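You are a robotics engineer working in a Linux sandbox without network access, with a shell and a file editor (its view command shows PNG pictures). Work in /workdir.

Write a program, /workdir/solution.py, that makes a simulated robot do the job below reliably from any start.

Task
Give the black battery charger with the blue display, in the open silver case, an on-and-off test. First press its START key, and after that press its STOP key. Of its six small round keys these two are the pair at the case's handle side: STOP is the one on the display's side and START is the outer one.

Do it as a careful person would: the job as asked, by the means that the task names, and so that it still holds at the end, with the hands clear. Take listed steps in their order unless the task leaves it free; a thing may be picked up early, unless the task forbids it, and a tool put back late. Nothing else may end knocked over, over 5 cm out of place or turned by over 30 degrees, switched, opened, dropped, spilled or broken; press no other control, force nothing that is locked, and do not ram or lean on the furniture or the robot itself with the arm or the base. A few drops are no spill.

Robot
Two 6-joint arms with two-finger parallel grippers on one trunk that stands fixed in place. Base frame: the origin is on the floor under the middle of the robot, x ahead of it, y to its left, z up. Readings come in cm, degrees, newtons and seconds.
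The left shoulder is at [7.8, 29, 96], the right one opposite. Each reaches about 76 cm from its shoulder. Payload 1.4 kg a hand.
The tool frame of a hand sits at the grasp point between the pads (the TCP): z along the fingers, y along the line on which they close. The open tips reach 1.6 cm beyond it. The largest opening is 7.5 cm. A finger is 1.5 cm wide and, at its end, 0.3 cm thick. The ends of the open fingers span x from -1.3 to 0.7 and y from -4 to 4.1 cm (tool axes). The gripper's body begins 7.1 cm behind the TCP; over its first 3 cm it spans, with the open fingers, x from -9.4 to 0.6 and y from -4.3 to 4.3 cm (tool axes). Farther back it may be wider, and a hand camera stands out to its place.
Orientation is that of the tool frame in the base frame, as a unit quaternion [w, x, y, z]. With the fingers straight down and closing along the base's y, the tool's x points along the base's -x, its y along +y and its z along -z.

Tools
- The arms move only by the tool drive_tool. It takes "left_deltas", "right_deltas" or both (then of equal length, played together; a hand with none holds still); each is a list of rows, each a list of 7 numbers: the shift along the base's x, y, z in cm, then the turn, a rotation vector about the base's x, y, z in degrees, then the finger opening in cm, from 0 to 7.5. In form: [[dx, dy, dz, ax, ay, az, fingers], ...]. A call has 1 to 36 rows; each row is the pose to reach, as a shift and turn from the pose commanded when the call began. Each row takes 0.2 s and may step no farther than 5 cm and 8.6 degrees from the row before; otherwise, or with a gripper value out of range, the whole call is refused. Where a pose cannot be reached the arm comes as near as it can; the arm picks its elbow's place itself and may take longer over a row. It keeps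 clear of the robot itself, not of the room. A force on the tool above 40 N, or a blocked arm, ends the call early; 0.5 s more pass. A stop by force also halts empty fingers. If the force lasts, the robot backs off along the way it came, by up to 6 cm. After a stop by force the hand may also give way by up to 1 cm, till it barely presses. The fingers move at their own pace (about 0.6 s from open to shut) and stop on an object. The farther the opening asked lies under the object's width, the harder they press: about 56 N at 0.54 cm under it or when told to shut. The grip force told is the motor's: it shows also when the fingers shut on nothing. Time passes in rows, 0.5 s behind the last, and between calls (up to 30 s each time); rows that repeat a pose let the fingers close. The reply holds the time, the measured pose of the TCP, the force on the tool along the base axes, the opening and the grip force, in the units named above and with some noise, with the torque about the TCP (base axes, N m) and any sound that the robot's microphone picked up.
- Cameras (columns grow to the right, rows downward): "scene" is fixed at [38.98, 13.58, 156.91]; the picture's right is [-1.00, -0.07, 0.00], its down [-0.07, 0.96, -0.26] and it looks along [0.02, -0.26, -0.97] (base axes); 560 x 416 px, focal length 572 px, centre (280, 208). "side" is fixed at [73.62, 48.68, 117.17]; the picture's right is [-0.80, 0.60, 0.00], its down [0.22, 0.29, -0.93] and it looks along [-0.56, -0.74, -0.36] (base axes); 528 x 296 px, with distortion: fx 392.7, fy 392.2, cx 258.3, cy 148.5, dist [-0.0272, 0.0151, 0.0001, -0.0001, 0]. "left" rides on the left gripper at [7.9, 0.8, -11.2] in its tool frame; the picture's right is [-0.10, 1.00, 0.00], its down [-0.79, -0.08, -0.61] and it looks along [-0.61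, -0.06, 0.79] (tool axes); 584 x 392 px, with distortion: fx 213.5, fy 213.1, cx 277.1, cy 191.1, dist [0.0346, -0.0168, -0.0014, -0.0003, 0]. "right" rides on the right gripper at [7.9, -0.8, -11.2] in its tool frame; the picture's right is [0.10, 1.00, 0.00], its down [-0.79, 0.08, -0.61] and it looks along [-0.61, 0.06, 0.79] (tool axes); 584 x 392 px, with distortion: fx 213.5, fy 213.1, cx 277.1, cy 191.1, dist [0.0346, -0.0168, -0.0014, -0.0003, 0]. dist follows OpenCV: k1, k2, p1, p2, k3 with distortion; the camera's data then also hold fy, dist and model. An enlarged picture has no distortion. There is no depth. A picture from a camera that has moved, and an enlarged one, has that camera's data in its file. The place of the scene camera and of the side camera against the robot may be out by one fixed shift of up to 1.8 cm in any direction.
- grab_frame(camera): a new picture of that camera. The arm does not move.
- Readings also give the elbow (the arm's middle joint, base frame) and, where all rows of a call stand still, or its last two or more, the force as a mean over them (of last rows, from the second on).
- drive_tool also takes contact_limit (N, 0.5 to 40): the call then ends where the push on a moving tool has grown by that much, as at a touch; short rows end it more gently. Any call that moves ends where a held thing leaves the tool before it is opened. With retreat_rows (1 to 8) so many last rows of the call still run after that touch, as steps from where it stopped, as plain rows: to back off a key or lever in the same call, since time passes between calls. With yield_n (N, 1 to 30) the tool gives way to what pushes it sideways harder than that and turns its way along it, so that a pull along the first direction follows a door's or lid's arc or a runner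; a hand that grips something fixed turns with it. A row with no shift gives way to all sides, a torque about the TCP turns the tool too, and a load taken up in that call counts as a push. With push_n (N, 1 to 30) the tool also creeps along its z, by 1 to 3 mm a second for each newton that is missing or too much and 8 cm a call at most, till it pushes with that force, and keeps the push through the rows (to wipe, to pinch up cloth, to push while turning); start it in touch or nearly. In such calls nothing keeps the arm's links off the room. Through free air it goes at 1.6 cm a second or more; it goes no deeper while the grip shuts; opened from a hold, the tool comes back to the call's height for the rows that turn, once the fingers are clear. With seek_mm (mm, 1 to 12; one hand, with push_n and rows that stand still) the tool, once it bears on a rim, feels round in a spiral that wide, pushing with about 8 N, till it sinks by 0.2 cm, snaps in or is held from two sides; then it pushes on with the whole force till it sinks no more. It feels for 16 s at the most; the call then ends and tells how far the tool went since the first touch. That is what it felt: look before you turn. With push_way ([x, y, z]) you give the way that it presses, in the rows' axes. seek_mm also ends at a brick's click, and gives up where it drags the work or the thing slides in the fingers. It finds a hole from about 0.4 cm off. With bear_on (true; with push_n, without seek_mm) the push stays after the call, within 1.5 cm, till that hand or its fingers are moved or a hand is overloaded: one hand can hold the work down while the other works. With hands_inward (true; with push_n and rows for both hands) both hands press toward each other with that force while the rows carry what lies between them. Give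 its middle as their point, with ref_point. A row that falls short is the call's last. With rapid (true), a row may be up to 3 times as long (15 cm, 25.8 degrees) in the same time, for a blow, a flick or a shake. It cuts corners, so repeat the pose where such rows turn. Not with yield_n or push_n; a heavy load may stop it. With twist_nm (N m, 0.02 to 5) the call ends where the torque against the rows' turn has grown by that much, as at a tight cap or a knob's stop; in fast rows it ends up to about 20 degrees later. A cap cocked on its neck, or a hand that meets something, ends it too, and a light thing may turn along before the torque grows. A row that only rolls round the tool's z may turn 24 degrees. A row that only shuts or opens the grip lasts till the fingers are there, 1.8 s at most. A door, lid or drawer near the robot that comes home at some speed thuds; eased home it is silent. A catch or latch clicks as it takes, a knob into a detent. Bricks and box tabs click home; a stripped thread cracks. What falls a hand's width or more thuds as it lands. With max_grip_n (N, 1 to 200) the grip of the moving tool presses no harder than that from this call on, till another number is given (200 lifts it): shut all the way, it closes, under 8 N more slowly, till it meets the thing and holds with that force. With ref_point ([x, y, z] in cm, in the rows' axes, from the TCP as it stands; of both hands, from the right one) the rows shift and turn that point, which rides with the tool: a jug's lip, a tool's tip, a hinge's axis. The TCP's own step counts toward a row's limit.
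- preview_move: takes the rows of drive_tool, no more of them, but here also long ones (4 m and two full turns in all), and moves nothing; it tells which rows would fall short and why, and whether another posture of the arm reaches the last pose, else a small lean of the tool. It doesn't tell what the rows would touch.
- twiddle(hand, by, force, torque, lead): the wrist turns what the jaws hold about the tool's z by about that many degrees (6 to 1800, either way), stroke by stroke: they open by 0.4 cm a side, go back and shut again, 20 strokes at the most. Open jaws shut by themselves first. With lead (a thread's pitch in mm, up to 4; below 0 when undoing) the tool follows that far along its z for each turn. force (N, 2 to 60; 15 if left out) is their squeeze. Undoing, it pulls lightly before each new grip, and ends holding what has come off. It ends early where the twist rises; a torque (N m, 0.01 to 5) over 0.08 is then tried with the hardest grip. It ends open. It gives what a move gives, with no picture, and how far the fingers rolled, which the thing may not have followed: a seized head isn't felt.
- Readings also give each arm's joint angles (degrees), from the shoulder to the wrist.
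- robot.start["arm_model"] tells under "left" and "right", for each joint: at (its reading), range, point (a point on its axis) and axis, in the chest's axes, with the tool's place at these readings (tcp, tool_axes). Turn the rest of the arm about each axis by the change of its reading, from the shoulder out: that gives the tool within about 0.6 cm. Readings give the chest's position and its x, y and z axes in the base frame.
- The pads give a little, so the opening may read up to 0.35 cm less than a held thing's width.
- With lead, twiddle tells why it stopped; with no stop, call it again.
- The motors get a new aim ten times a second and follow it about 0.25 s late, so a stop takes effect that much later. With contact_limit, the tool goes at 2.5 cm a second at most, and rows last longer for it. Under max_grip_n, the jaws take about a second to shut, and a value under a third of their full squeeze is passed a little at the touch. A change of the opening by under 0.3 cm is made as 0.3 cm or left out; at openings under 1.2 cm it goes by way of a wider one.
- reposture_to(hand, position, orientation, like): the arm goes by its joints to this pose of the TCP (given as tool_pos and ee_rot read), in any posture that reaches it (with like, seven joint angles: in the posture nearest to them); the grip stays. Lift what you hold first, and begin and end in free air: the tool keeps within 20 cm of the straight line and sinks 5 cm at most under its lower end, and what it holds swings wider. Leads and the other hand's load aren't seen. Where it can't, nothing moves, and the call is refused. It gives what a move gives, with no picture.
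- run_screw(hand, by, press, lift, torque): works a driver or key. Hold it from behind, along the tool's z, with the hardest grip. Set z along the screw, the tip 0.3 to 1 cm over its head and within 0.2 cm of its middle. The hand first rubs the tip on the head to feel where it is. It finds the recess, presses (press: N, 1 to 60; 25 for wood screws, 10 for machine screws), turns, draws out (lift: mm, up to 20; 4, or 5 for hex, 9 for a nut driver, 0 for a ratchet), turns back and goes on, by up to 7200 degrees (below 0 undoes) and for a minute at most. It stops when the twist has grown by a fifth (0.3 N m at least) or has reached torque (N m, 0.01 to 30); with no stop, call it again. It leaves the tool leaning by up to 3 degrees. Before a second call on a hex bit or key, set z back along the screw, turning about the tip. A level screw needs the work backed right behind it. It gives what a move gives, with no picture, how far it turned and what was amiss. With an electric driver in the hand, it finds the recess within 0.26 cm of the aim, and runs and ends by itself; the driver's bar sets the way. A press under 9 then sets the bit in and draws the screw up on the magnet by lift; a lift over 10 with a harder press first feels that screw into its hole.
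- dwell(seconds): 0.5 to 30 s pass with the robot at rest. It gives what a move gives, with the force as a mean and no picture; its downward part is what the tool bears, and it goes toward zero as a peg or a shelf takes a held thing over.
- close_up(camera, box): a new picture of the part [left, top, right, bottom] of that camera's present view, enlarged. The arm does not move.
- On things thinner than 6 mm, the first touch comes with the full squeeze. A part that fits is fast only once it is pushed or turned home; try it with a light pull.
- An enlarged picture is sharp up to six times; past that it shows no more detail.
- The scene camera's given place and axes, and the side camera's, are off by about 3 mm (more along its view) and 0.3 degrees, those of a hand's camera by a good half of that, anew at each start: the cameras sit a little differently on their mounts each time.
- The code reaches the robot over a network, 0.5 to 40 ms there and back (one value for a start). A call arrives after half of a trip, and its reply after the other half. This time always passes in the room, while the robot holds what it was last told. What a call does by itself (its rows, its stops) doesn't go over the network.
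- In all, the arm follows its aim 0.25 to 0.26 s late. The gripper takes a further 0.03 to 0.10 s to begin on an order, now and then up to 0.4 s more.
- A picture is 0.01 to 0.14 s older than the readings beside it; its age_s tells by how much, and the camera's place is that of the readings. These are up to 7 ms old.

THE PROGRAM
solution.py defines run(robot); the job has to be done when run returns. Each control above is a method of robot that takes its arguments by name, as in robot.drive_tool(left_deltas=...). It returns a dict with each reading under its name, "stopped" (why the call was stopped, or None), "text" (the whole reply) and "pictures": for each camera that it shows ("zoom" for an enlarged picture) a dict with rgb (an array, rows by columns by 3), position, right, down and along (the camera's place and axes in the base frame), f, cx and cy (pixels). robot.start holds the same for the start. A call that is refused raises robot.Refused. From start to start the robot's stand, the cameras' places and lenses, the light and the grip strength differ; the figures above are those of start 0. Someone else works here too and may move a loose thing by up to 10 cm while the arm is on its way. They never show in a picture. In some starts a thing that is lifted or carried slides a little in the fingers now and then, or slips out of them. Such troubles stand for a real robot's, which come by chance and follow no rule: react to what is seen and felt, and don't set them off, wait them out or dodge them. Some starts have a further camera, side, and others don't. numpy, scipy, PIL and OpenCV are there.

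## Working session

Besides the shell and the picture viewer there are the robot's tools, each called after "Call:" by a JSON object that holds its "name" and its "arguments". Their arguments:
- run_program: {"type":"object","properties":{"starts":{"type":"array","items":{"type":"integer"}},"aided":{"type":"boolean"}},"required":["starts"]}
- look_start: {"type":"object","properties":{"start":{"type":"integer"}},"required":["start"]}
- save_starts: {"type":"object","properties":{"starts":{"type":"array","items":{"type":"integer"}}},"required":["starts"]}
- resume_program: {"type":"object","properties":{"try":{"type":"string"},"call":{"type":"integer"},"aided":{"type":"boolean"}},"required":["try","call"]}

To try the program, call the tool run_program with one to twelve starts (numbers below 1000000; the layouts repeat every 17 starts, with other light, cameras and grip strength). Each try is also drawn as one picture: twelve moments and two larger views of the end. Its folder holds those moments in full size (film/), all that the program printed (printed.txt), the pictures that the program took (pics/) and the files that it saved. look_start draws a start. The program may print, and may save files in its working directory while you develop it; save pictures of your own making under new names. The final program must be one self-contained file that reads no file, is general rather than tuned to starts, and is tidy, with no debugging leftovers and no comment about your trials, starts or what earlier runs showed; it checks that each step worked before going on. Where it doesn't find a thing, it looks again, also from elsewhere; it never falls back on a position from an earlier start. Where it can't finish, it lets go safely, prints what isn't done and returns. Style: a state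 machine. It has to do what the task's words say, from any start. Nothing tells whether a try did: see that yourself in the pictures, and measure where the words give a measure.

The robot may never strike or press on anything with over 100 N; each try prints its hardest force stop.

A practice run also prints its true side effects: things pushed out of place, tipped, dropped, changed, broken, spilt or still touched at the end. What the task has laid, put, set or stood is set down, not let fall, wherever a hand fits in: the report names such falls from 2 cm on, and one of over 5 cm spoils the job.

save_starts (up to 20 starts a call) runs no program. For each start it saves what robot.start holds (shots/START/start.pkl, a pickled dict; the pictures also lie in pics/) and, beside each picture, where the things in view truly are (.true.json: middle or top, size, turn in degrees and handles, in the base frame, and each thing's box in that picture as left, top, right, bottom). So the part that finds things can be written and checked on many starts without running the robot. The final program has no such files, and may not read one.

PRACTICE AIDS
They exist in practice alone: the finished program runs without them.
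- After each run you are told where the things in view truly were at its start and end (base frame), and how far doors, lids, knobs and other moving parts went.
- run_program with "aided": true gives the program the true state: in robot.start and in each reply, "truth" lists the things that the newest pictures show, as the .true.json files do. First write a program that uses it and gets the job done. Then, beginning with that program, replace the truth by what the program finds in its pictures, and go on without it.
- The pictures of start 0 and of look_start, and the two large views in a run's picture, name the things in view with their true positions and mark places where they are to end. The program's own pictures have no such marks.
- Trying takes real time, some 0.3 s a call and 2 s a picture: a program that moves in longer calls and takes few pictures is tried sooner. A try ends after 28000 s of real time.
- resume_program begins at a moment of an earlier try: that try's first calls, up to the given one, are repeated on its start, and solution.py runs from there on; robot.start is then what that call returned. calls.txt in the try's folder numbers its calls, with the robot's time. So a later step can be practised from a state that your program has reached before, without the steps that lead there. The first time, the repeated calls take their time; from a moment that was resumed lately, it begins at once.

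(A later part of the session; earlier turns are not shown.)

Call:
{"name": "run_program", "arguments": {"starts": [0,1,2], "aided": true}}

```text
start 0: the program ran to its end; ended at 99 s after 54 calls; force stops 0; side effects: none; picture: runs/006_start0/film.png
truly, at the start (base frame, cm): start key middle [51.9, -2.0, 80.2], slid to -0.0 (shut 0.0, open 0.2); stop key middle [51.9, 0.0, 80.2], slid to -0.0 (shut 0.0, open 0.2); left case latch middle [42.4, 14.6, 78.5], turned to 146.0 degrees (shut 0.0, open 146.0); right case latch middle [42.4, -14.8, 78.5], turned to 146.0 degrees (shut 0.0, open 146.0); case handle middle [41.9, 0.0, 76.6], turned to 33.0 degrees (shut 33.0, open 165.0); ribbon balance board middle [47.7, -13.5, 77.7], turned -90.0 degrees; battery charger middle [55.3, 6.7, 78.2], turned -90.0 degrees; case divider middle [55.1, -12.9, 78.7], turned -90.0 degrees; case divider middle [55.0, -14.1, 78.6], turned -90.0 degrees; case divider middle [55.1, -11.6, 78.8], turned -90.0 degrees; case divider middle [55.0, -15.4, 78.5], turned -90.0 degrees; charge lead middle [52.6, -7.2, 76.7]; charge plug middle [50.9, -4.3, 75.7], turned 154.0 degrees; carton lid middle [57.9, -19.6, 82.7], turned to -0.0 degrees (shut 0.0, open 130.0); minus key middle [55.0, 0.1, 80.2], slid to -0.0 (shut 0.0, open 0.2); plus key middle [55.0, -1.9, 80.2], slid to -0.0 (shut 0.0, open 0.2)
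truly, at the end (base frame, cm): start key middle [51.9, -1.9, 80.2], slid to -0.0 (shut 0.0, open 0.2); stop key middle [51.9, 0.1, 80.2], slid to -0.0 (shut 0.0, open 0.2); right case latch middle [42.4, -14.8, 78.5], turned to 146.0 degrees (shut 0.0, open 146.0); left case latch middle [42.4, 14.6, 78.5], turned to 146.0 degrees (shut 0.0, open 146.0); ribbon balance board middle [47.7, -13.5, 77.7], turned -90.0 degrees; case handle middle [41.9, 0.0, 76.6], turned to 33.0 degrees (shut 33.0, open 165.0); case divider middle [55.1, -12.9, 78.7], turned -90.0 degrees; case divider middle [55.0, -14.1, 78.6], turned -90.0 degrees; case divider middle [55.1, -11.6, 78.8], turned -90.0 degrees; case divider middle [55.0, -15.4, 78.5], turned -90.0 degrees; carton lid middle [57.9, -19.6, 82.7], turned to -0.0 degrees (shut 0.0, open 130.0); charge lead middle [52.6, -7.2, 76.7]; charge plug middle [50.9, -4.3, 75.7], turned 169.0 degrees; plus key middle [55.0, -1.9, 80.2], slid to -0.0 (shut 0.0, open 0.2); minus key middle [55.0, 0.1, 80.2], slid to -0.0 (shut 0.0, open 0.2); battery carton middle [57.9, -19.4, 78.8], turned -90.0 degrees
truly, parts that move: start key slides from 0 (shut) to 2 (open) mm: -0 at the start, -0 to 1.5 on the way, -0 at the end; stop key slides from 0 (shut) to 2 (open) mm: -0 at the start, -0 to 1.5 on the way, -0 at the end; left case latch turns from 0 (shut) to 146 (open) degrees: 146 at the start, 146 to 146 on the way, 146 at the end; right case latch turns from 0 (shut) to 146 (open) degrees: 146 at the start, 146 to 146 on the way, 146 at the end; case handle turns from 33 (shut) to 165 (open) degrees: 33 at the start, 33 to 33 on the way, 33 at the end; carton lid turns from 0 (shut) to 130 (open) degrees: -0 at the start,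 -0 to -0 on the way, -0 at the end; minus key slides from 0 (shut) to 2 (open) mm: -0 at the start, -0 to -0 on the way, -0 at the end; plus key slides from 0 (shut) to 2 (open) mm: -0 at the start, -0 to -0 on the way, -0 at the end
DBG right lean 20 [52.56 -1.86 81.72]
DBG tip [-0.15614989 -0.18       -0.08953888] 44 [np.float64(0.98), np.float64(1.0)] 2.01 0.22727272727272707
DBG aim [-0.47 -0.01  4.86] 6 [52.01 -2.53 80.29]
DBG aim [0.18 0.32 4.18] 6 [52.04 -2.57 80.22]
DBG aim [-0.31 -0.06  1.56] 6 [52.16 -2.61 80.24]
DBG aim [-0.39 -0.11  0.95] 6 [52.19 -2.67 80.24]
DBG aim [0.14 0.14 1.14] 6 [52.19 -2.69 80.22]
DBG aim [0.18 0.08 1.12] 6 [52.18 -2.68 80.27]
DBG aim [ 0.06 -0.02  0.96] 6 [52.19 -2.68 80.29]
DBG like 0.35
DBG loaded [-2.04 -1.27 -3.24 -4.03  5.22  0.2 ] [-0.29 -0.14 -1.29] [-0.16 -0.14 -0.17] [-0.4, -0.1, 6.9] click False
DBG unloaded [ 0.6   0.29  2.13  0.78 -1.62  0.  ] [-0.07 -0.08  0.35] [-1.2, -0.2, -3.1] click
DBG after [0.19 0.04 4.02] None
DBG like 0.34
DBG like 0.34
DBG aim [ 0.48 -1.95  4.59] 6 [52.01 -2.52 80.3 ]
DBG aim [ 0.33 -0.17  5.94] 6 [51.85 -2.37 80.19]
DBG aim [-0.07  0.19  3.35] 5 [51.95 -2.4  80.17]
DBG aim [-0.21  0.12  1.62] 5 [52.1  -2.55 80.15]
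DBG aim [-0.38  0.02  0.81] 5 [52.17 -2.66 80.17]
DBG aim [0.03 0.17 0.86] 5 [52.21 -2.7  80.14]
DBG aim [0.09 0.05 0.84] 5 [52.21 -2.69 80.16]
DBG like 1.0
DBG loaded [-2.12 -1.39 -3.44 -4.36  5.39  0.21] [ 0.05 -0.01 -1.15] [ 0.24  0.1  -0.19] [-2.2, -1.3, 6.7] click, click True
DBG unloaded [ 0.6   0.31  2.16  0.84 -1.59  0.  ] [0.45 0.18 0.68] [9.5, 5.0, -1.7] None
DBG after [0.6  0.22 3.98] None
DBG like 1.0
Done: START and then STOP were pressed, and the display answered to both.

start 1: the program ran to its end; ended at 107 s after 70 calls; force stops 0; side effects: none; picture: runs/006_start1/film.png
truly, at the start (base frame, cm): start key middle [56.9, -2.0, 80.2], slid to -0.0 (shut 0.0, open 0.2); stop key middle [56.9, 0.0, 80.2], slid to -0.0 (shut 0.0, open 0.2); right case latch middle [47.4, -14.8, 78.5], turned to 146.0 degrees (shut 0.0, open 146.0); left case latch middle [47.4, 14.6, 78.5], turned to 146.0 degrees (shut 0.0, open 146.0); ribbon balance board middle [52.7, -13.5, 77.7], turned -90.0 degrees; case handle middle [46.9, 0.0, 76.6], turned to 33.0 degrees (shut 33.0, open 165.0); case divider middle [60.0, -15.4, 78.5], turned -90.0 degrees; case divider middle [60.0, -14.1, 78.6], turned -90.0 degrees; carton lid middle [62.9, -19.6, 82.7], turned to -0.0 degrees (shut 0.0, open 130.0); case divider middle [60.1, -12.9, 78.7], turned -90.0 degrees; case divider middle [60.1, -11.6, 78.8], turned -90.0 degrees; charge lead middle [57.6, -7.2, 76.7]; charge plug middle [55.9, -4.3, 75.7], turned 154.0 degrees; battery carton middle [62.9, -19.4, 78.8], turned -90.0 degrees; plus key middle [60.0, -1.9, 80.2], slid to -0.0 (shut 0.0, open 0.2); minus key middle [60.0, 0.1, 80.2], slid to -0.0 (shut 0.0, open 0.2)
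truly, at the end (base frame, cm): start key middle [56.9, -1.9, 80.2], slid to -0.0 (shut 0.0, open 0.2); stop key middle [56.9, 0.1, 80.2], slid to -0.0 (shut 0.0, open 0.2); right case latch middle [47.4, -14.8, 78.5], turned to 146.0 degrees (shut 0.0, open 146.0); ribbon balance board middle [52.7, -13.5, 77.7], turned -90.0 degrees; left case latch middle [47.4, 14.6, 78.5], turned to 146.0 degrees (shut 0.0, open 146.0); case handle middle [46.9, 0.0, 76.6], turned to 33.0 degrees (shut 33.0, open 165.0); case divider middle [60.0, -15.4, 78.5], turned -90.0 degrees; carton lid middle [62.9, -19.6, 82.7], turned to -0.0 degrees (shut 0.0, open 130.0); case divider middle [60.0, -14.1, 78.6], turned -90.0 degrees; case divider middle [60.1, -12.9, 78.7], turned -90.0 degrees; case divider middle [60.1, -11.6, 78.8], turned -90.0 degrees; charge lead middle [57.6, -7.2, 76.7]; charge plug middle [55.9, -4.3, 75.7], turned 169.0 degrees; battery carton middle [62.9, -19.4, 78.8], turned -90.0 degrees; plus key middle [60.0, -1.9, 80.2], slid to -0.0 (shut 0.0, open 0.2); minus key middle [60.0, 0.1, 80.2], slid to -0.0 (shut 0.0, open 0.2)
truly, parts that move: start key slides from 0 (shut) to 2 (open) mm: -0 at the start, -0 to 1.5 on the way, -0 at the end; stop key slides from 0 (shut) to 2 (open) mm: -0 at the start, -0 to 1.5 on the way, -0 at the end; right case latch turns from 0 (shut) to 146 (open) degrees: 146 at the start, 146 to 146 on the way, 146 at the end; left case latch turns from 0 (shut) to 146 (open) degrees: 146 at the start, 146 to 146 on the way, 146 at the end; case handle turns from 33 (shut) to 165 (open) degrees: 33 at the start, 33 to 33 on the way, 33 at the end; carton lid turns from 0 (shut) to 130 (open) degrees: -0 at the start,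 -0 to -0 on the way, -0 at the end; plus key slides from 0 (shut) to 2 (open) mm: -0 at the start, -0 to -0 on the way, -0 at the end; minus key slides from 0 (shut) to 2 (open) mm: -0 at the start, -0 to -0 on the way, -0 at the end
DBG right lean 22 [56.69 -2.24 80.98]
DBG tip [0.11235543 0.09       0.0653931 ] 45 [np.float64(1.0), np.float64(1.01)] 1.99 -0.1492537313432829
DBG aim [-0.17  0.52  5.3 ] 6 [57.15 -1.54 80.75]
DBG aim [-0.11  0.19  2.87] 6 [57.25 -1.76 80.75]
DBG aim [0.25 0.16 2.16] 6 [57.22 -1.79 80.67]
DBG aim [-0.33 -0.11  0.61] 6 [57.26 -1.78 80.77]
DBG aim [-0.58 -0.22  1.38] 6 [57.27 -1.75 80.83]
DBG aim [0.75 0.37 3.97] 6 [57.23 -1.72 80.68]
DBG aim [-0.6  -0.33  0.42] 5 [57.34 -1.76 80.84]
DBG aim [-0.69 -0.45  2.68] 6 [57.28 -1.76 80.8 ]
DBG aim [0.75 0.19 5.  ] 6 [57.22 -1.67 80.68]
DBG aim [-0.47 -0.35  0.93] 6 [57.21 -1.63 80.8 ]
DBG aim [-0.65 -0.43  2.04] 6 [57.23 -1.67 80.83]
DBG aim [0.65 0.15 4.32] 6 [57.04 -1.49 80.53]
DBG aim [-0.36 -0.26  0.87] 6 [57.12 -1.5  80.78]
DBG aim [0.36 0.13 1.94] 6 [57.09 -1.5  80.67]
DBG aim [-0.1  -0.07  0.94] 6 [57.12 -1.5  80.75]
DBG like 0.36
DBG loaded [-1.91 -1.3  -3.68 -4.14  5.35 -0.02] [-0.1  -0.06 -1.26] [-0.17 -0.01 -0.04] [-5.7, -3.2, 6.3] click, click False
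DBG unloaded [ 0.51  0.23  2.28  0.74 -1.64  0.  ] [-0.07  0.11  0.55] [6.5, 2.4, -1.7] None
DBG after [0.04 0.16 4.27] None
DBG like 0.36
DBG like 0.36
DBG aim [ 0.16 -1.63  4.87] 6 [57.17 -1.53 80.78]
DBG aim [ 0.33 -0.07  5.62] 5 [57.07 -1.49 80.63]
DBG aim [0.08 0.22 3.09] 4 [57.07 -1.45 80.71]
DBG aim [0.01 0.19 1.46] 4 [57.11 -1.58 80.66]
DBG aim [-0.21  0.08  0.83] 5 [57.15 -1.66 80.73]
DBG aim [-0.11  0.13  0.75] 5 [57.18 -1.72 80.71]
DBG like 0.99
DBG loaded [-2.03 -1.42 -3.93 -4.48  5.65 -0.01] [ 0.05 -0.01 -1.05] [ 0.01  0.18 -0.05] [-6.6, -3.3, 5.6] click True
DBG unloaded [ 0.52  0.26  2.31  0.79 -1.62 -0.  ] [0.05 0.16 0.36] [2.7, 1.7, -2.0] None
DBG after [0.33 0.29 3.66] None
DBG like 1.0
Done: START and then STOP were pressed, and the display answered to both.

start 2: the program ran to its end; ended at 101 s after 49 calls; force stops 0; side effects: none; picture: runs/006_start2/film.png
truly, at the start (base frame, cm): start key middle [61.9, -2.0, 80.2], slid to -0.0 (shut 0.0, open 0.2); stop key middle [61.9, 0.0, 80.2], slid to -0.0 (shut 0.0, open 0.2); right case latch middle [52.4, -14.8, 78.5], turned to 146.0 degrees (shut 0.0, open 146.0); left case latch middle [52.4, 14.6, 78.5], turned to 146.0 degrees (shut 0.0, open 146.0); case handle middle [51.9, 0.0, 76.6], turned to 33.0 degrees (shut 33.0, open 165.0); ribbon balance board middle [57.7, -13.5, 77.7], turned -90.0 degrees; case divider middle [65.0, -15.4, 78.5], turned -90.0 degrees; case divider middle [65.0, -14.1, 78.6], turned -90.0 degrees; case divider middle [65.1, -12.9, 78.7], turned -90.0 degrees; carton lid middle [67.9, -19.6, 82.7], turned to -0.0 degrees (shut 0.0, open 130.0); case divider middle [65.1, -11.6, 78.8], turned -90.0 degrees; charge lead middle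 [62.6, -7.2, 76.7]; charge plug middle [60.9, -4.3, 75.7], turned 154.0 degrees; battery charger middle [65.3, 6.7, 78.2], turned -90.0 degrees; battery carton middle [67.9, -19.4, 78.8], turned -90.0 degrees; minus key middle [65.0, 0.1, 80.2], slid to -0.0 (shut 0.0, open 0.2)
truly, at the end (base frame, cm): start key middle [61.9, -1.9, 80.2], slid to -0.0 (shut 0.0, open 0.2); stop key middle [61.9, 0.1, 80.2], slid to -0.0 (shut 0.0, open 0.2); right case latch middle [52.4, -14.8, 78.5], turned to 146.0 degrees (shut 0.0, open 146.0); ribbon balance board middle [57.7, -13.5, 77.7], turned -90.0 degrees; left case latch middle [52.4, 14.6, 78.5], turned to 146.0 degrees (shut 0.0, open 146.0); case handle middle [51.9, 0.0, 76.6], turned to 33.0 degrees (shut 33.0, open 165.0); case divider middle [65.0, -15.4, 78.5], turned -90.0 degrees; case divider middle [65.0, -14.1, 78.6], turned -90.0 degrees; case divider middle [65.1, -12.9, 78.7], turned -90.0 degrees; carton lid middle [67.9, -19.6, 82.7], turned to -0.0 degrees (shut 0.0, open 130.0); case divider middle [65.1, -11.6, 78.8], turned -90.0 degrees; charge lead middle [62.6, -7.2, 76.7]; charge plug middle [60.9, -4.3, 75.7], turned 157.0 degrees; battery carton middle [67.9, -19.4, 78.8], turned -90.0 degrees; plus key middle [65.0, -1.9, 80.2], slid to -0.0 (shut 0.0, open 0.2); minus key middle [65.0, 0.1, 80.2], slid to -0.0 (shut 0.0, open 0.2)
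truly, parts that move: start key slides from 0 (shut) to 2 (open) mm: -0 at the start, -0 to 1.5 on the way, -0 at the end; stop key slides from 0 (shut) to 2 (open) mm: -0 at the start, -0 to 1.5 on the way, -0 at the end; right case latch turns from 0 (shut) to 146 (open) degrees: 146 at the start, 146 to 146 on the way, 146 at the end; left case latch turns from 0 (shut) to 146 (open) degrees: 146 at the start, 146 to 146 on the way, 146 at the end; case handle turns from 33 (shut) to 165 (open) degrees: 33 at the start, 33 to 33 on the way, 33 at the end; carton lid turns from 0 (shut) to 130 (open) degrees: -0 at the start, -0 to -0 on the way, -0 at the end; minus key slides from 0 (shut) to 2 (open) mm: -0 at the start, -0 to -0 on the way, -0 at the end; plus key slides from 0 (shut) to 2 (open) mm: -0 at the start, -0 to -0 on the way, -0 at the end
DBG right lean 32 [62.17 -2.31 80.92]
DBG tip [ 0.05183516 -0.06        0.03021781] 44 [np.float64(1.0), np.float64(1.02)] 1.99 -0.22277227722772297
DBG aim [-0.25  0.1   5.89] 6 [62.21 -1.89 80.58]
DBG aim [0.5  0.12 5.41] 6 [62.19 -1.86 80.45]
DBG aim [-0.02 -0.12  2.56] 6 [62.12 -1.77 80.45]
DBG aim [ 0.   -0.11  1.19] 6 [62.11 -1.71 80.41]
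DBG aim [-0.1  -0.16  0.71] 6 [62.11 -1.7  80.46]
DBG aim [-0.06 -0.14  0.53] 6 [62.09 -1.67 80.49]
DBG like 0.37
DBG loaded [-2.4  -1.59 -4.8  -4.86  7.07 -0.33] [ 0.07  0.03 -0.78] [ 0.1  -0.07  0.  ] [-1.2, 0.0, 6.7] click, click False
DBG unloaded [ 0.59  0.24  2.4   0.67 -1.67  0.  ] [0.3  0.   0.33] [-4.1, -2.7, -1.7] click
DBG after [0.38 0.   3.75] None
DBG like 0.38
DBG like 0.38
DBG aim [ 0.58 -1.84  4.63] 6 [62.1  -1.65 80.55]
DBG aim [ 0.08 -0.33  4.89] 5 [62.08 -1.54 80.6 ]
DBG aim [0.48 0.03 3.97] 5 [61.97 -1.48 80.54]
DBG aim [0.04 0.01 1.73] 5 [61.95 -1.41 80.57]
DBG aim [-0.03 -0.01  0.98] 5 [61.95 -1.38 80.55]
DBG like 0.99
DBG loaded [-2.42 -1.69 -5.12 -5.27  7.35 -0.3 ] [ 0.17  0.03 -1.31] [ 0.21  0.11 -0.05] [-4.7, -1.8, 8.7] click, click, click True
DBG unloaded [ 0.57  0.26  2.43  0.74 -1.64 -0.  ] [0.21 0.11 0.14] [-7.2, -2.9, -1.7] None
DBG after [-0.05  0.01  3.18] None
DBG like 1.0
Done: START and then STOP were pressed, and the display answered to both.
```

```bash
cd /workdir; cp solution.py v1.py; cat > solution.py <<'E'
def run(robot):
    for i in range(8):
        t=robot.grab_frame(camera='scene')['truth']
        print(i*15,[(x['name'],x['centre'],x.get('yaw')) for x in t if x['name'] in('charge plug','start key')])
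        robot.dwell(seconds=15)
E
```

```text
(no output)
```

Call:
{"name": "run_program", "arguments": {"starts": [0], "aided": true}}

```text
start 0: the program ran to its end; ended at 124 s after 16 calls; force stops 0; side effects: none; picture: runs/007_start0/film.png
truly, at the start (base frame, cm): start key middle [51.9, -2.0, 80.2], slid to -0.0 (shut 0.0, open 0.2); stop key middle [51.9, 0.0, 80.2], slid to -0.0 (shut 0.0, open 0.2); left case latch middle [42.4, 14.6, 78.5], turned to 146.0 degrees (shut 0.0, open 146.0); right case latch middle [42.4, -14.8, 78.5], turned to 146.0 degrees (shut 0.0, open 146.0); case handle middle [41.9, 0.0, 76.6], turned to 33.0 degrees (shut 33.0, open 165.0); ribbon balance board middle [47.7, -13.5, 77.7], turned -90.0 degrees; battery charger middle [55.3, 6.7, 78.2], turned -90.0 degrees; case divider middle [55.1, -12.9, 78.7], turned -90.0 degrees; case divider middle [55.0, -14.1, 78.6], turned -90.0 degrees; case divider middle [55.1, -11.6, 78.8], turned -90.0 degrees; case divider middle [55.0, -15.4, 78.5], turned -90.0 degrees; charge lead middle [52.6, -7.2, 76.7]; charge plug middle [50.9, -4.3, 75.7], turned 154.0 degrees; carton lid middle [57.9, -19.6, 82.7], turned to -0.0 degrees (shut 0.0, open 130.0); minus key middle [55.0, 0.1, 80.2], slid to -0.0 (shut 0.0, open 0.2); plus key middle [55.0, -1.9, 80.2], slid to -0.0 (shut 0.0, open 0.2)
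truly, at the end (base frame, cm): start key middle [51.9, -2.0, 80.2], slid to -0.0 (shut 0.0, open 0.2); stop key middle [51.9, 0.0, 80.2], slid to -0.0 (shut 0.0, open 0.2); left case latch middle [42.4, 14.6, 78.5], turned to 146.0 degrees (shut 0.0, open 146.0); right case latch middle [42.4, -14.8, 78.5], turned to 146.0 degrees (shut 0.0, open 146.0); case handle middle [41.9, 0.0, 76.6], turned to 33.0 degrees (shut 33.0, open 165.0); ribbon balance board middle [47.7, -13.5, 77.7], turned -90.0 degrees; battery charger middle [55.3, 6.7, 78.2], turned -90.0 degrees; case divider middle [55.1, -12.9, 78.7], turned -90.0 degrees; case divider middle [55.0, -14.1, 78.6], turned -90.0 degrees; case divider middle [55.1, -11.6, 78.8], turned -90.0 degrees; case divider middle [55.0, -15.4, 78.5], turned -90.0 degrees; charge lead middle [52.6, -7.2, 76.7]; charge plug middle [50.9, -4.3, 75.7], turned 154.0 degrees; carton lid middle [57.9, -19.6, 82.7], turned to -0.0 degrees (shut 0.0, open 130.0); minus key middle [55.0, 0.1, 80.2], slid to -0.0 (shut 0.0, open 0.2); plus key middle [55.0, -1.9, 80.2], slid to -0.0 (shut 0.0, open 0.2)
truly, parts that move: start key slides from 0 (shut) to 2 (open) mm: -0 at the start, -0 to -0 on the way, -0 at the end; stop key slides from 0 (shut) to 2 (open) mm: -0 at the start, -0 to -0 on the way, -0 at the end; left case latch turns from 0 (shut) to 146 (open) degrees: 146 at the start, 146 to 146 on the way, 146 at the end; right case latch turns from 0 (shut) to 146 (open) degrees: 146 at the start, 146 to 146 on the way, 146 at the end; case handle turns from 33 (shut) to 165 (open) degrees: 33 at the start, 33 to 33 on the way, 33 at the end; carton lid turns from 0 (shut) to 130 (open) degrees: -0 at the start, -0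 to -0 on the way, -0 at the end; minus key slides from 0 (shut) to 2 (open) mm: -0 at the start, -0 to -0 on the way, -0 at the end; plus key slides from 0 (shut) to 2 (open) mm: -0 at the start, -0 to -0 on the way, -0 at the end
0 [('start key', [51.9, -2.0, 80.2], None), ('charge plug', [50.9, -4.3, 75.7], 154.0)]
15 [('start key', [51.9, -2.0, 80.2], None), ('charge plug', [50.9, -4.3, 75.7], 154.0)]
30 [('start key', [51.9, -2.0, 80.2], None), ('charge plug', [50.9, -4.3, 75.7], 154.0)]
45 [('start key', [51.9, -2.0, 80.2], None), ('charge plug', [50.9, -4.3, 75.7], 154.0)]
60 [('start key', [51.9, -2.0, 80.2], None), ('charge plug', [50.9, -4.3, 75.7], 154.0)]
75 [('start key', [51.9, -2.0, 80.2], None), ('charge plug', [50.9, -4.3, 75.7], 154.0)]
90 [('start key', [51.9, -2.0, 80.2], None), ('charge plug', [50.9, -4.3, 75.7], 154.0)]
105 [('start key', [51.9, -2.0, 80.2], None), ('charge plug', [50.9, -4.3, 75.7], 154.0)]
```

```bash
cd /workdir && ls && cat v1.py
```

```text
cal.py
col.py
ident.py
kin.py
ml.py
mont.py
off1.py
off2.py
pics
runs
shots
solution.py
start0
tip.py
tip2.py
tip3.py
tmp
truth.py
v1.py
vis.py
"""On-and-off test of the battery charger: press START, then STOP.

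The keypad is located from the blue display and the rings of the six keys. One
hand, with shut fingers, is steered onto each key by its own camera, and the
top line of the display tells whether the charger has taken the press.
Lengths are in cm, forces in N, angles in degrees unless a name says otherwise.
"""
import cv2
import numpy as np
from scipy.ndimage import map_coordinates
from scipy.optimize import least_squares
from scipy.spatial.transform import Rotation

# Keypad frame: origin on top of START, x along the rows of keys away from the
# case's handle, y toward the display, z up.
KEYS = np.array([[x, y, 0.0] for x in (0.0, 3.1, 6.2) for y in (0.0, 2.0)])
KEY_PLACE = {"START": KEYS[0], "STOP": KEYS[1]}
RING_RADIUS = 0.56
DISPLAY = np.array([[-0.91, 3.88, -0.02], [7.11, 3.88, -0.02],
                    [7.11, 7.18, 0.90], [-0.91, 7.18, 0.90]])

# Tool frame: the middle of the shut fingers' flat end, and the corner of it
# that stands out in the hand camera's picture.
TIP = np.array([-0.1, 0.0, 1.55])
TIP_CORNER = np.array([0.42, 0.0, 1.5])
TIP_HALF_THICKNESS = 0.2

# Give of the six joints: stiffness in N m per radian, and the lag by friction.
JOINT_STIFFNESS = np.array([80.0, 80.0, 80.0, 10.0, 10.0, 10.0])
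JOINT_LAG = np.array([0.0, 0.8, 0.8, 0.7, 0.0, 0.0])
JOINT_MARGIN = 25.0

UP = np.array([0.0, 0.0, 1.0])
VIEW_HEIGHT = 9.0
CLEAR_HEIGHT = 3.5
HOVER_HEIGHT = 0.8
AIM_TOLERANCE = 0.12
PRESS_FORCES = (6.0, 8.0, 11.0)
SAME_TEXT = 0.7
MAX_RECOVERIES = 4

# Shifts of the hands (ahead, outward, up) and their lean, for further looks.
LOOKOUTS = (((-3, 14, 0), 8), ((8, 10, 0), 15), ((8, -1, 0), 15), ((8, 22, 0), 15))


class Trouble(Exception):
    """A step did not work out."""


def unit(v):
    return v / np.linalg.norm(v)


def turn(axis, degrees):
    return Rotation.from_euler(axis, degrees, degrees=True).as_matrix()


def turn_between(target, present):
    return Rotation.from_matrix(target @ present.T).as_rotvec(degrees=True)


# ---------------------------------------------------------------- pictures

def camera_axes(pic):
    return np.array([pic["right"], pic["down"], pic["along"]], float)


def project(pic, points):
    c = (np.asarray(points, float) - pic["position"]) @ camera_axes(pic).T
    x, y = c[..., 0] / c[..., 2], c[..., 1] / c[..., 2]
    if pic.get("dist") is not None:
        k1, k2, p1, p2, k3 = pic["dist"]
        r2 = x * x + y * y
        gain = 1 + r2 * (k1 + r2 * (k2 + r2 * k3))
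        x, y = (x * gain + 2 * p1 * x * y + p2 * (r2 + 2 * x * x),
                y * gain + 2 * p2 * x * y + p1 * (r2 + 2 * y * y))
    return np.stack([pic["cx"] + pic["f"] * x,
                     pic["cy"] + pic.get("fy", pic["f"]) * y], -1)


def sample(pic, points):
    """The picture's colours at a grid of points in space."""
    uv = project(pic, points).astype(np.float32)
    return cv2.remap(pic["rgb"].astype(np.float32), uv[..., 0], uv[..., 1],
                     cv2.INTER_LINEAR, borderMode=cv2.BORDER_REPLICATE)


def lit_blue(rgb):
    return (rgb[..., 2] - rgb[..., 0] > 60) & (rgb[..., 2] > 150)


def blue_patches(pic):
    """Outlines of the largest bright blue patches, the largest first."""
    smooth = cv2.GaussianBlur(pic["rgb"], (0, 0), 0.8).astype(np.float32)
    outlines, _ = cv2.findContours(lit_blue(smooth).astype(np.uint8),
                                   cv2.RETR_EXTERNAL, cv2.CHAIN_APPROX_NONE)
    outlines = sorted(outlines, key=cv2.contourArea, reverse=True)[:4]
    return [cv2.convexHull(o) for o in outlines if cv2.contourArea(o) > 60]


def sharp_corners(pic, hull):
    """The four corners of a blue patch, from lines fitted to its edges."""
    if len(hull) < 4:
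        return None
    quad = cv2.approxPolyN(hull, 4).reshape(-1, 2).astype(np.float32)
    if cv2.contourArea(quad, True) > 0:
        quad = quad[::-1]
    light = pic["rgb"][..., 1:].astype(np.float32).sum(2)
    across = np.arange(-8, 4.01, 0.25)
    lines = []
    for a, b in zip(quad, np.roll(quad, -1, 0)):
        outward = unit(np.array([a[1] - b[1], b[0] - a[0]]))
        along = a + np.linspace(0.1, 0.9, 30)[:, None] * (b - a)
        grid = along[:, None] + across[None, :, None] * outward
        values = map_coordinates(light, [grid[..., 1], grid[..., 0]], order=1, mode="nearest")
        fall = cv2.GaussianBlur(-np.gradient(values, axis=1), (19, 1), 3)
        edge = along + across[fall.argmax(1)][:, None] * outward
        dx, dy, x, y = cv2.fitLine(edge.astype(np.float32), cv2.DIST_HUBER, 0.5, 0.01, 0.01).ravel()
        lines.append([dy, -dx, dx * y - dy * x])
    corners = np.cross(np.roll(lines, 1, 0), lines).astype(float)
    if np.abs(corners[:, 2]).min() < 0.1:
        return None
    return corners[:, :2] / corners[:, 2:]


class Keypad:
    """The keypad's pose in the base frame, as one picture shows it."""

    def __init__(self, pic, axes, origin):
        self.pic, self.axes, self.origin = pic, axes, origin
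        self.rings = 0

    def to_base(self, points):
        return np.asarray(points) @ self.axes.T + self.origin

    def to_keypad(self, point):
        return self.axes.T @ (point - self.origin)

    def fit(self, points, pixels, level_within):
        """Fit the pose to model points seen at pixels; gives the misfit in pixels."""
        def pose(x):
            return Rotation.from_rotvec(x[:3]).as_matrix() @ self.axes, self.origin + x[3:]

        def misfit(x):
            axes, origin = pose(x)
            return np.r_[(project(self.pic, points @ axes.T + origin) - pixels).ravel(),
                         np.degrees(axes[:2, 2]) / level_within]

        best = least_squares(misfit, np.zeros(6), x_scale=[0.05] * 3 + [1] * 3, max_nfev=30)
        self.axes, self.origin = pose(best.x)
        return np.sqrt(np.mean(best.fun[:-2] ** 2))

    def find_ring(self, key, reach):
        """The pixel of a key's middle, sought near its expected place, or None."""
        per_cm, half = 40, 28
        steps = np.arange(-half, half + 1) / per_cm
        off_ring = np.hypot(*np.meshgrid(steps, steps)) - RING_RADIUS
        ring = np.exp(-0.5 * (off_ring / 0.04) ** 2).astype(np.float32)
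        band = (np.abs(off_ring) < 0.12).astype(np.float32)
        spare = round(reach * per_cm)
        steps = np.arange(-half - spare, half + spare + 1) / per_cm
        x, y = np.meshgrid(steps, steps)
        patch = sample(self.pic, self.to_base(key + np.dstack([x, y, 0 * x]))).mean(2)
        score = cv2.matchTemplate(patch, ring, cv2.TM_CCOEFF_NORMED, mask=band)
        score = np.nan_to_num(score, posinf=0, neginf=0)
        row, col = np.unravel_index(score.argmax(), score.shape)
        if score[row, col] < 0.62 or min(row, col) == 0 or max(row, col) == 2 * spare:
            return None
        peak = [(a - c) / min(2 * (a - 2 * b + c), -1e-6)
                for a, b, c in (score[row, col - 1:col + 2], score[row - 1:row + 2, col])]
        shift = (np.array([col, row]) + peak - spare) / per_cm
        return project(self.pic, self.to_base(key + np.r_[shift, 0]))

    def headline(self):
        """The display's top line, straightened."""
        right, down = np.meshgrid(np.linspace(0.02, 0.98, 160), np.linspace(0.04, 0.22, 14))
        points = (DISPLAY[3] + right[..., None] * (DISPLAY[2] - DISPLAY[3])
                  + down[..., None] * (DISPLAY[0] - DISPLAY[3]))
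        text = sample(self.pic, self.to_base(points))[..., :2].sum(2)
        return cv2.GaussianBlur(text, (0, 0), 0.8)


def keypad_at(pic, corners):
    """The keypad whose display has these corners, if key rings bear it out."""
    rays = np.c_[(corners - [pic["cx"], pic["cy"]]) / pic["f"], np.ones(4)] @ camera_axes(pic)
    if rays[:, 2].max() > -0.1:
        return None
    level = rays / -rays[:, 2:]
    edge = level[1] - level[0]
    drop = (DISPLAY[1, 0] - DISPLAY[0, 0]) / np.linalg.norm(edge)
    axes = turn("z", np.degrees(np.arctan2(edge[1], edge[0])))
    pad = Keypad(pic, axes, pic["position"] + drop * level[0] - axes @ DISPLAY[0])
    size = np.linalg.norm(corners[2] - corners[0])
    if pad.fit(DISPLAY, corners, 1.0) > 0.04 * size:
        return None
    for reach in (0.9, 0.25):
        found = [(key, pad.find_ring(key, reach)) for key in KEYS]
        found = [(key, pixel) for key, pixel in found if pixel is not None]
        if len(found) < 2:
            return None
        keys, pixels = zip(*found)
        misfit = pad.fit(np.r_[DISPLAY, keys], np.r_[corners, pixels], 5.0)
    pad.rings = len(found)
    return pad if misfit < 0.005 * size else None


def find_keypad(pic):
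    """The keypad in an enlarged picture, or None."""
    for hull in blue_patches(pic):
        corners = sharp_corners(pic, hull)
        for first in range(4 if corners is not None else 0):
            pad = keypad_at(pic, np.roll(corners, first, 0))
            if pad is not None:
                return pad
    return None


def likeness(text, other):
    """How alike two headlines are: near 1 for the same words."""
    return float(cv2.matchTemplate(text, other[1:-1, 3:-3], cv2.TM_CCOEFF_NORMED).max())


# -------------------------------------------------------------------- arms

class Arm:
    """One arm: its kinematics, its camera's mount and its moves."""

    def __init__(self, robot, name):
        self.robot, self.name = robot, name
        self.reading = robot.start
        model = robot.start["arm_model"][name]
        chest = np.array(robot.start["chest axes"], float).T
        chest_place = np.array(robot.start["chest position"], float)
        self.moving = [i for i, axis in enumerate(model["axis"]) if any(axis)]
        self.joint_axes = [unit(chest @ model["axis"][i]) for i in self.moving]
        self.joint_points = [chest @ model["point"][i] + chest_place for i in self.moving]
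        self.model_angles = np.array(model["at"])[self.moving]
        self.limits = np.array(model["range"])[self.moving]
        self.model_tool = (chest @ model["tcp"] + chest_place, chest @ np.array(model["tool_axes"]).T)
        self.shoulder = self.joint_points[0]
        self.outward = np.sign(self.shoulder[1])
        self.home = self.pose()
        self.lens = robot.start["pictures"][name]
        place, axes = self.home
        self.mount = (axes.T @ (self.lens["position"] - place), camera_axes(self.lens) @ axes)
        self.tip_error = np.zeros(3)

    def pose(self):
        w, x, y, z = self.reading[self.name + "_ee_rot"]
        return (np.array(self.reading[self.name + "_tool_pos"], float),
                Rotation.from_quat([x, y, z, w]).as_matrix())

    def angles(self):
        return np.array(self.reading[self.name + "_joint angles"], float)[self.moving]

    def camera(self):
        """The hand camera's data at the last reading."""
        place, axes = self.pose()
        right, down, along = self.mount[1] @ axes.T
        return dict(self.lens, position=place + axes @ self.mount[0],
                    right=right, down=down, along=along)

    def tool_in(self, pic):
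        """The tool's pose that goes with a picture of the hand camera."""
        axes = camera_axes(pic).T @ self.mount[1]
        return pic["position"] - axes @ self.mount[0], axes

    def tip_in(self, pic):
        """The lowest edge of the shut fingers' end, as that picture would show it."""
        place, axes = self.tool_in(pic)
        edge = np.array([0, -np.sign(axes[2, 1]) * TIP_HALF_THICKNESS, 0])
        return place + axes @ (TIP + edge + self.tip_error)

    def kinematics(self, angles):
        """The TCP's place and axes, and its cm and degrees per degree of each joint."""
        rot, shift, joints = np.eye(3), np.zeros(3), []
        for axis, point, change in zip(self.joint_axes, self.joint_points, angles - self.model_angles):
            joints.append((rot @ axis, rot @ point + shift))
            step = Rotation.from_rotvec(axis * change, degrees=True).as_matrix()
            shift = shift + rot @ (point - step @ point)
            rot = rot @ step
        place = rot @ self.model_tool[0] + shift
        jacobian = np.array([np.r_[np.radians(np.cross(a, place - p)), a] for a, p in joints]).T
        return place, rot @ self.model_tool[1], jacobian

    def reaches(self, place, axes):
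        """Whether the pose is reached with every joint well off its ends."""
        def misfit(angles):
            at, at_axes, _ = self.kinematics(angles)
            return np.r_[at - place, turn_between(at_axes, axes)]

        low, high = self.limits[:, 0] + JOINT_MARGIN, self.limits[:, 1] - JOINT_MARGIN
        best = least_squares(misfit, np.clip(self.angles(), low + 1, high - 1),
                             jac=lambda angles: self.kinematics(angles)[2],
                             bounds=(low, high), max_nfev=30)
        return np.abs(best.fun).max() < 0.05

    def give(self, force):
        """How far the command must lie beyond a held tip for it to press with this force."""
        jacobian = self.kinematics(self.angles())[2]
        torques = np.degrees(jacobian[:3].T @ force) / 100
        return jacobian @ np.degrees(torques / JOINT_STIFFNESS)

    def slack(self, way):
        """The command that friction swallows when the tool reverses to go this way."""
        jacobian = self.kinematics(self.angles())[2]
        rates = np.linalg.solve(jacobian, np.r_[way, 0, 0, 0])
        signs = np.sign(rates)
        signs[1] = -np.sign(way @ UP)
        return jacobian @ (2 * JOINT_LAG * signs)

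    def drive(self, waypoints, opening=0.0, pace=2.0):
        """Go through waypoints: shifts and turns from the commanded pose."""
        rows, last = [], np.zeros(6)
        for point in waypoints:
            step = point - last
            count = int(max(np.linalg.norm(step[:3]) / pace, np.linalg.norm(step[3:]) / 6)) + 1
            rows += [[*map(float, last + step * (i + 1) / count), opening] for i in range(count)]
            last = point
        self.reading = self.robot.drive_tool(**{self.name + "_deltas": rows})
        if self.reading["stopped"]:
            raise Trouble(f"the {self.name} arm was stopped: {self.reading['stopped']}")

    def shift(self, by):
        self.drive([np.r_[by, 0, 0, 0]])

    def grip(self, opening):
        self.drive([np.zeros(6)] * 5, opening)

    def go_to(self, place, axes, within=1.5):
        for _ in range(5):
            at, at_axes = self.pose()
            way = np.r_[place - at, turn_between(axes, at_axes)]
            if np.linalg.norm(way[:3]) < within and np.linalg.norm(way[3:]) < 3:
                return
            self.drive([way, way], pace=2.5)
        if np.linalg.norm(place - self.pose()[0]) > 2:
            raise Trouble(f"the {self.name} hand does not get to its place")

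    def rise_to(self, height):
        at, axes = self.pose()
        if at[2] < height:
            self.go_to(np.r_[at[:2], height], axes)

    def stand_by(self, shift, lean):
        ahead, outward, up = shift
        place, axes = self.home
        self.go_to(place + [ahead, outward * self.outward, up], turn("y", -lean) @ axes)


# --------------------------------------------------------------------- job

class ChargerTest:
    """The state machine. Each state returns the next one, or None at the end."""

    def __init__(self, robot):
        self.robot = robot
        self.arms = [Arm(robot, "right"), Arm(robot, "left")]
        self.arm = None
        self.hand_axes = None
        self.pad = None
        self.idle_text = None
        self.to_press = ["START", "STOP"]
        self.unconfirmed = []
        self.presses = 0
        self.clicked = False
        self.recoveries = 0

    def run(self):
        state = self.survey
        while state is not None:
            try:
                state = state()
            except (Trouble, self.robot.Refused) as trouble:
                print(f"{state.__name__}: {trouble}")
                self.recoveries += 1
                if state == self.withdraw:
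                    state = None
                else:
                    state = self.recover if self.recoveries <= MAX_RECOVERIES else self.withdraw
        self.report()

    # -- looking

    def enlarge(self, camera, pixels, margin):
        height, width = self.robot.start["pictures"][camera]["rgb"].shape[:2]
        low = np.clip(pixels.min(0) - margin, 0, [width - 24, height - 24])
        high = np.clip(pixels.max(0) + margin, low + 24, [width, height])
        box = [int(v) for v in (*low, *high)]
        return self.robot.close_up(camera=camera, box=box)["pictures"]["zoom"]

    def search(self, camera):
        """Seek the keypad in a camera's whole view."""
        pic = self.robot.grab_frame(camera=camera)["pictures"][camera]
        for hull in blue_patches(pic):
            pixels = hull.reshape(-1, 2)
            pad = find_keypad(self.enlarge(camera, pixels, 0.8 * np.ptp(pixels, axis=0).max() + 8))
            if pad is not None and pad.rings >= 3:
                return pad
        return None

    def look(self):
        """Measure the keypad anew with the working hand's camera."""
        pixels = project(self.arm.camera(), self.pad.to_base(np.r_[KEYS, DISPLAY]))
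        pad = find_keypad(self.enlarge(self.arm.name, pixels, 24)) or self.search(self.arm.name)
        if pad is None:
            raise Trouble("the hand camera does not show the keypad")
        self.pad = pad

    def tip_over_key(self):
        return self.pad.to_keypad(self.arm.tip_in(self.pad.pic)) - KEY_PLACE[self.to_press[0]]

    def shows_idle(self):
        print("DBG like", round(likeness(self.pad.headline(), self.idle_text), 2))
        return likeness(self.pad.headline(), self.idle_text) > SAME_TEXT

    def finger_shadow(self):
        """What the fingers hide of the lit display, on a grid across the line of sight."""
        corner = TIP_CORNER - self.arm.mount[0]
        sideways = np.array([0.0, 1.0, 0.0])
        upward = unit(np.cross(sideways, corner))
        across, up = np.meshgrid(np.arange(-1.8, 1.801, 0.01), np.arange(0.7, -1.0, -0.01))
        grid = TIP_CORNER + across[..., None] * sideways + up[..., None] * upward
        place, axes = self.arm.pose()
        pic = self.enlarge(self.arm.name, project(self.arm.camera(), place + grid[::169, ::360].reshape(-1, 3) @ axes.T), 25)
        place, axes = self.arm.tool_in(pic)
        blue = sample(pic, place + grid @ axes.T)[..., 2]
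        return blue < np.percentile(blue, [3, 90]).mean(), grid

    def measure_tip(self):
        """Where the fingers' end truly lies, against where the camera's mount puts it."""
        dark, grid = self.finger_shadow()
        middle = dark.shape[1] // 2
        near = dark[:, middle - 70:middle + 71]
        rows = [r for r in range(1, len(dark) - 30)
                if not near[r - 1].any() and near[r:r + 30].any(1).all()]
        if not rows:
            return None
        row = rows[-1] + 15
        columns = middle - 70 + np.flatnonzero(near[row])
        if not 30 < len(columns) < 70 or np.ptp(columns) > 70:
            return None
        column = round(columns.mean())
        sight = grid[rows[-1], column] - self.arm.mount[0]
        self.arm.grip(2.0)
        opening = self.arm.reading[self.arm.name + "_opening"]
        dark, _ = self.finger_shadow()
        self.arm.grip(0.0)
        band = dark[row - 4:row + 5]
        sides = [0.01 * np.median(side.argmax(1)) for side in (band[:, column:], band[:, column - 1::-1])]
        scale = opening / max(sum(sides), 0.1)
        print("DBG tip", grid[rows[-1], column] - TIP_CORNER, len(columns), sides, opening, (scale - 1) * 15)
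        if abs(sides[0] - sides[1]) > 0.2 or abs(scale - 1) > 0.07:
            scale = 1.0
        return self.arm.mount[0] + scale * sight - TIP_CORNER

    # -- planning

    def choose_hand(self):
        """The hand and its axes: as upright as reach allows, the camera over the display."""
        toward_display = self.pad.axes[:, 1]
        keys = self.pad.to_base(list(KEY_PLACE.values()))
        for arm in sorted(self.arms, key=lambda a: a.shoulder @ toward_display):
            radial = keys.mean(0) - arm.shoulder
            heading = turn("z", np.degrees(np.arctan2(radial[1], radial[0])))
            roll = turn("z", -90 * np.sign(np.cross(radial, toward_display)[2]))
            for lean in range(14, 47, 2):
                axes = heading @ turn("y", -lean) @ roll @ np.diag([-1.0, 1.0, -1.0])
                if all(arm.reaches(key + height * UP - axes @ TIP, axes)
                       for height in (VIEW_HEIGHT, 0) for key in keys):
                    print("DBG", arm.name, "lean", lean, self.pad.origin.round(2))
                    return arm, axes
        raise Trouble("the keys are out of reach")

    # -- states

    def survey(self):
        """Find the keypad; if it is hidden, move the hands and look again."""
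        cameras = [c for c in ("scene", "side", "right", "left") if c in self.robot.start["pictures"]]
        for lookout in (None, *LOOKOUTS):
            for arm in self.arms if lookout else ():
                arm.stand_by(*lookout)
            for camera in cameras:
                pad = self.search(camera)
                if pad is not None:
                    self.pad = pad
                    return self.approach
        print("survey: the charger's keypad is nowhere to be seen")
        return self.withdraw

    def approach(self):
        """Bring one hand over the keys, with the other out of its way."""
        self.arm, self.hand_axes = self.choose_hand()
        for other in self.arms:
            if other is not self.arm:
                other.stand_by(*LOOKOUTS[0])
        self.arm.go_to(self.pad.origin + VIEW_HEIGHT * UP - self.hand_axes @ TIP, self.hand_axes)
        self.look()
        if self.idle_text is None:
            self.idle_text = self.pad.headline()
        return self.calibrate

    def calibrate(self):
        """Hold the fingers before the lit display to find their end in the picture."""
        sight = self.hand_axes @ unit(TIP_CORNER - self.arm.mount[0])
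        for height in (6.0, 5.0, 7.0):
            corner = self.pad.to_base(DISPLAY.mean(0)) + sight * height / sight[2]
            self.arm.go_to(corner - self.hand_axes @ TIP_CORNER, self.hand_axes, within=0.3)
            error = self.measure_tip()
            self.arm.go_to(self.pad.origin + 6 * UP - self.hand_axes @ TIP, self.hand_axes)
            if error is not None:
                self.arm.tip_error = error
                return self.aim
            self.look()
        raise Trouble("the fingers' end cannot be made out")

    def aim(self):
        """Sink step by step to just above the key, correcting by the hand camera."""
        for step in range(20):
            self.look()
            tip = self.tip_over_key()
            miss = np.hypot(*tip[:2])
            print("DBG aim", tip.round(2), self.pad.rings, self.pad.origin.round(2))
            if miss < AIM_TOLERANCE * (1 + step / 12) and tip[2] < HOVER_HEIGHT + 0.3:
                return self.press
            needed = min(HOVER_HEIGHT + 2 * miss, CLEAR_HEIGHT + 1.5)
            if tip[2] < 0.5 * needed:
                self.arm.shift((needed - tip[2] + 1) * UP)
                continue
            height = min(max(needed, 0.5 * tip[2]), max(tip[2], HOVER_HEIGHT) if miss < 1 else np.inf)
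            self.arm.shift(self.pad.axes @ (height * UP - tip))
        raise Trouble(f"the fingers do not settle over {self.to_press[0]}")

    def press(self):
        """One stroke: down onto the key, load it, unload it and lift straight off."""
        normal = self.pad.axes[:, 2]
        touch = np.r_[-(self.tip_over_key()[2] + 0.2) * normal, 0, 0, 0]
        loaded = touch + self.arm.give(-PRESS_FORCES[self.presses] * normal)
        unloaded = touch + self.arm.slack(normal)
        clear = unloaded + np.r_[CLEAR_HEIGHT * normal, 0, 0, 0]
        self.presses += 1
        p0 = self.arm.pose()[0]
        self.arm.drive([touch, touch, loaded, loaded], pace=1.5)
        self.look(); r = self.arm.reading
        print("DBG loaded", (loaded - touch).round(2), (self.arm.pose()[0] - p0).round(2), self.tip_over_key().round(2), r[self.arm.name + "_ft_force"], r.get("heard"), self.shows_idle())
        self.arm.drive([touch - loaded, unloaded - loaded], pace=1.5)
        self.look(); r = self.arm.reading
        print("DBG unloaded", (unloaded - touch).round(2), self.tip_over_key().round(2), r[self.arm.name + "_ft_force"], r.get("heard"))
        self.arm.drive([clear - unloaded], pace=1.5)
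        self.clicked |= "click" in str(self.arm.reading.get("heard"))
        return self.check

    def check(self):
        """START takes the display off its idle line, and STOP brings that line back."""
        key = self.to_press[0]
        self.look()
        print("DBG after", self.tip_over_key().round(2), self.arm.reading.get("heard"))
        if self.shows_idle() != (key == "STOP"):
            if self.presses < len(PRESS_FORCES):
                return self.aim
            if not self.clicked:
                return self.withdraw
            self.unconfirmed.append(key)
        self.to_press.pop(0)
        self.presses, self.clicked = 0, False
        if key == "START":
            self.robot.dwell(seconds=30); self.robot.dwell(seconds=30); self.look(); self.shows_idle()
        return self.aim if self.to_press else self.withdraw

    def recover(self):
        """Get clear of the case and start over from a fresh look."""
        self.go_home()
        return self.survey

    def withdraw(self):
        self.go_home()

    def go_home(self):
        if self.arm is not None:
            self.arm.rise_to(self.pad.origin[2] + VIEW_HEIGHT)
            self.arm.go_to(*self.arm.home)

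    def report(self):
        for key in self.to_press:
            print(f"Not done: {key} has not been pressed.")
        for key in self.unconfirmed:
            print(f"Not confirmed: {key} clicked, but the display did not answer as expected.")
        if not self.to_press and not self.unconfirmed:
            print("Done: START and then STOP were pressed, and the display answered to both.")


def run(robot):
    ChargerTest(robot).run()
```

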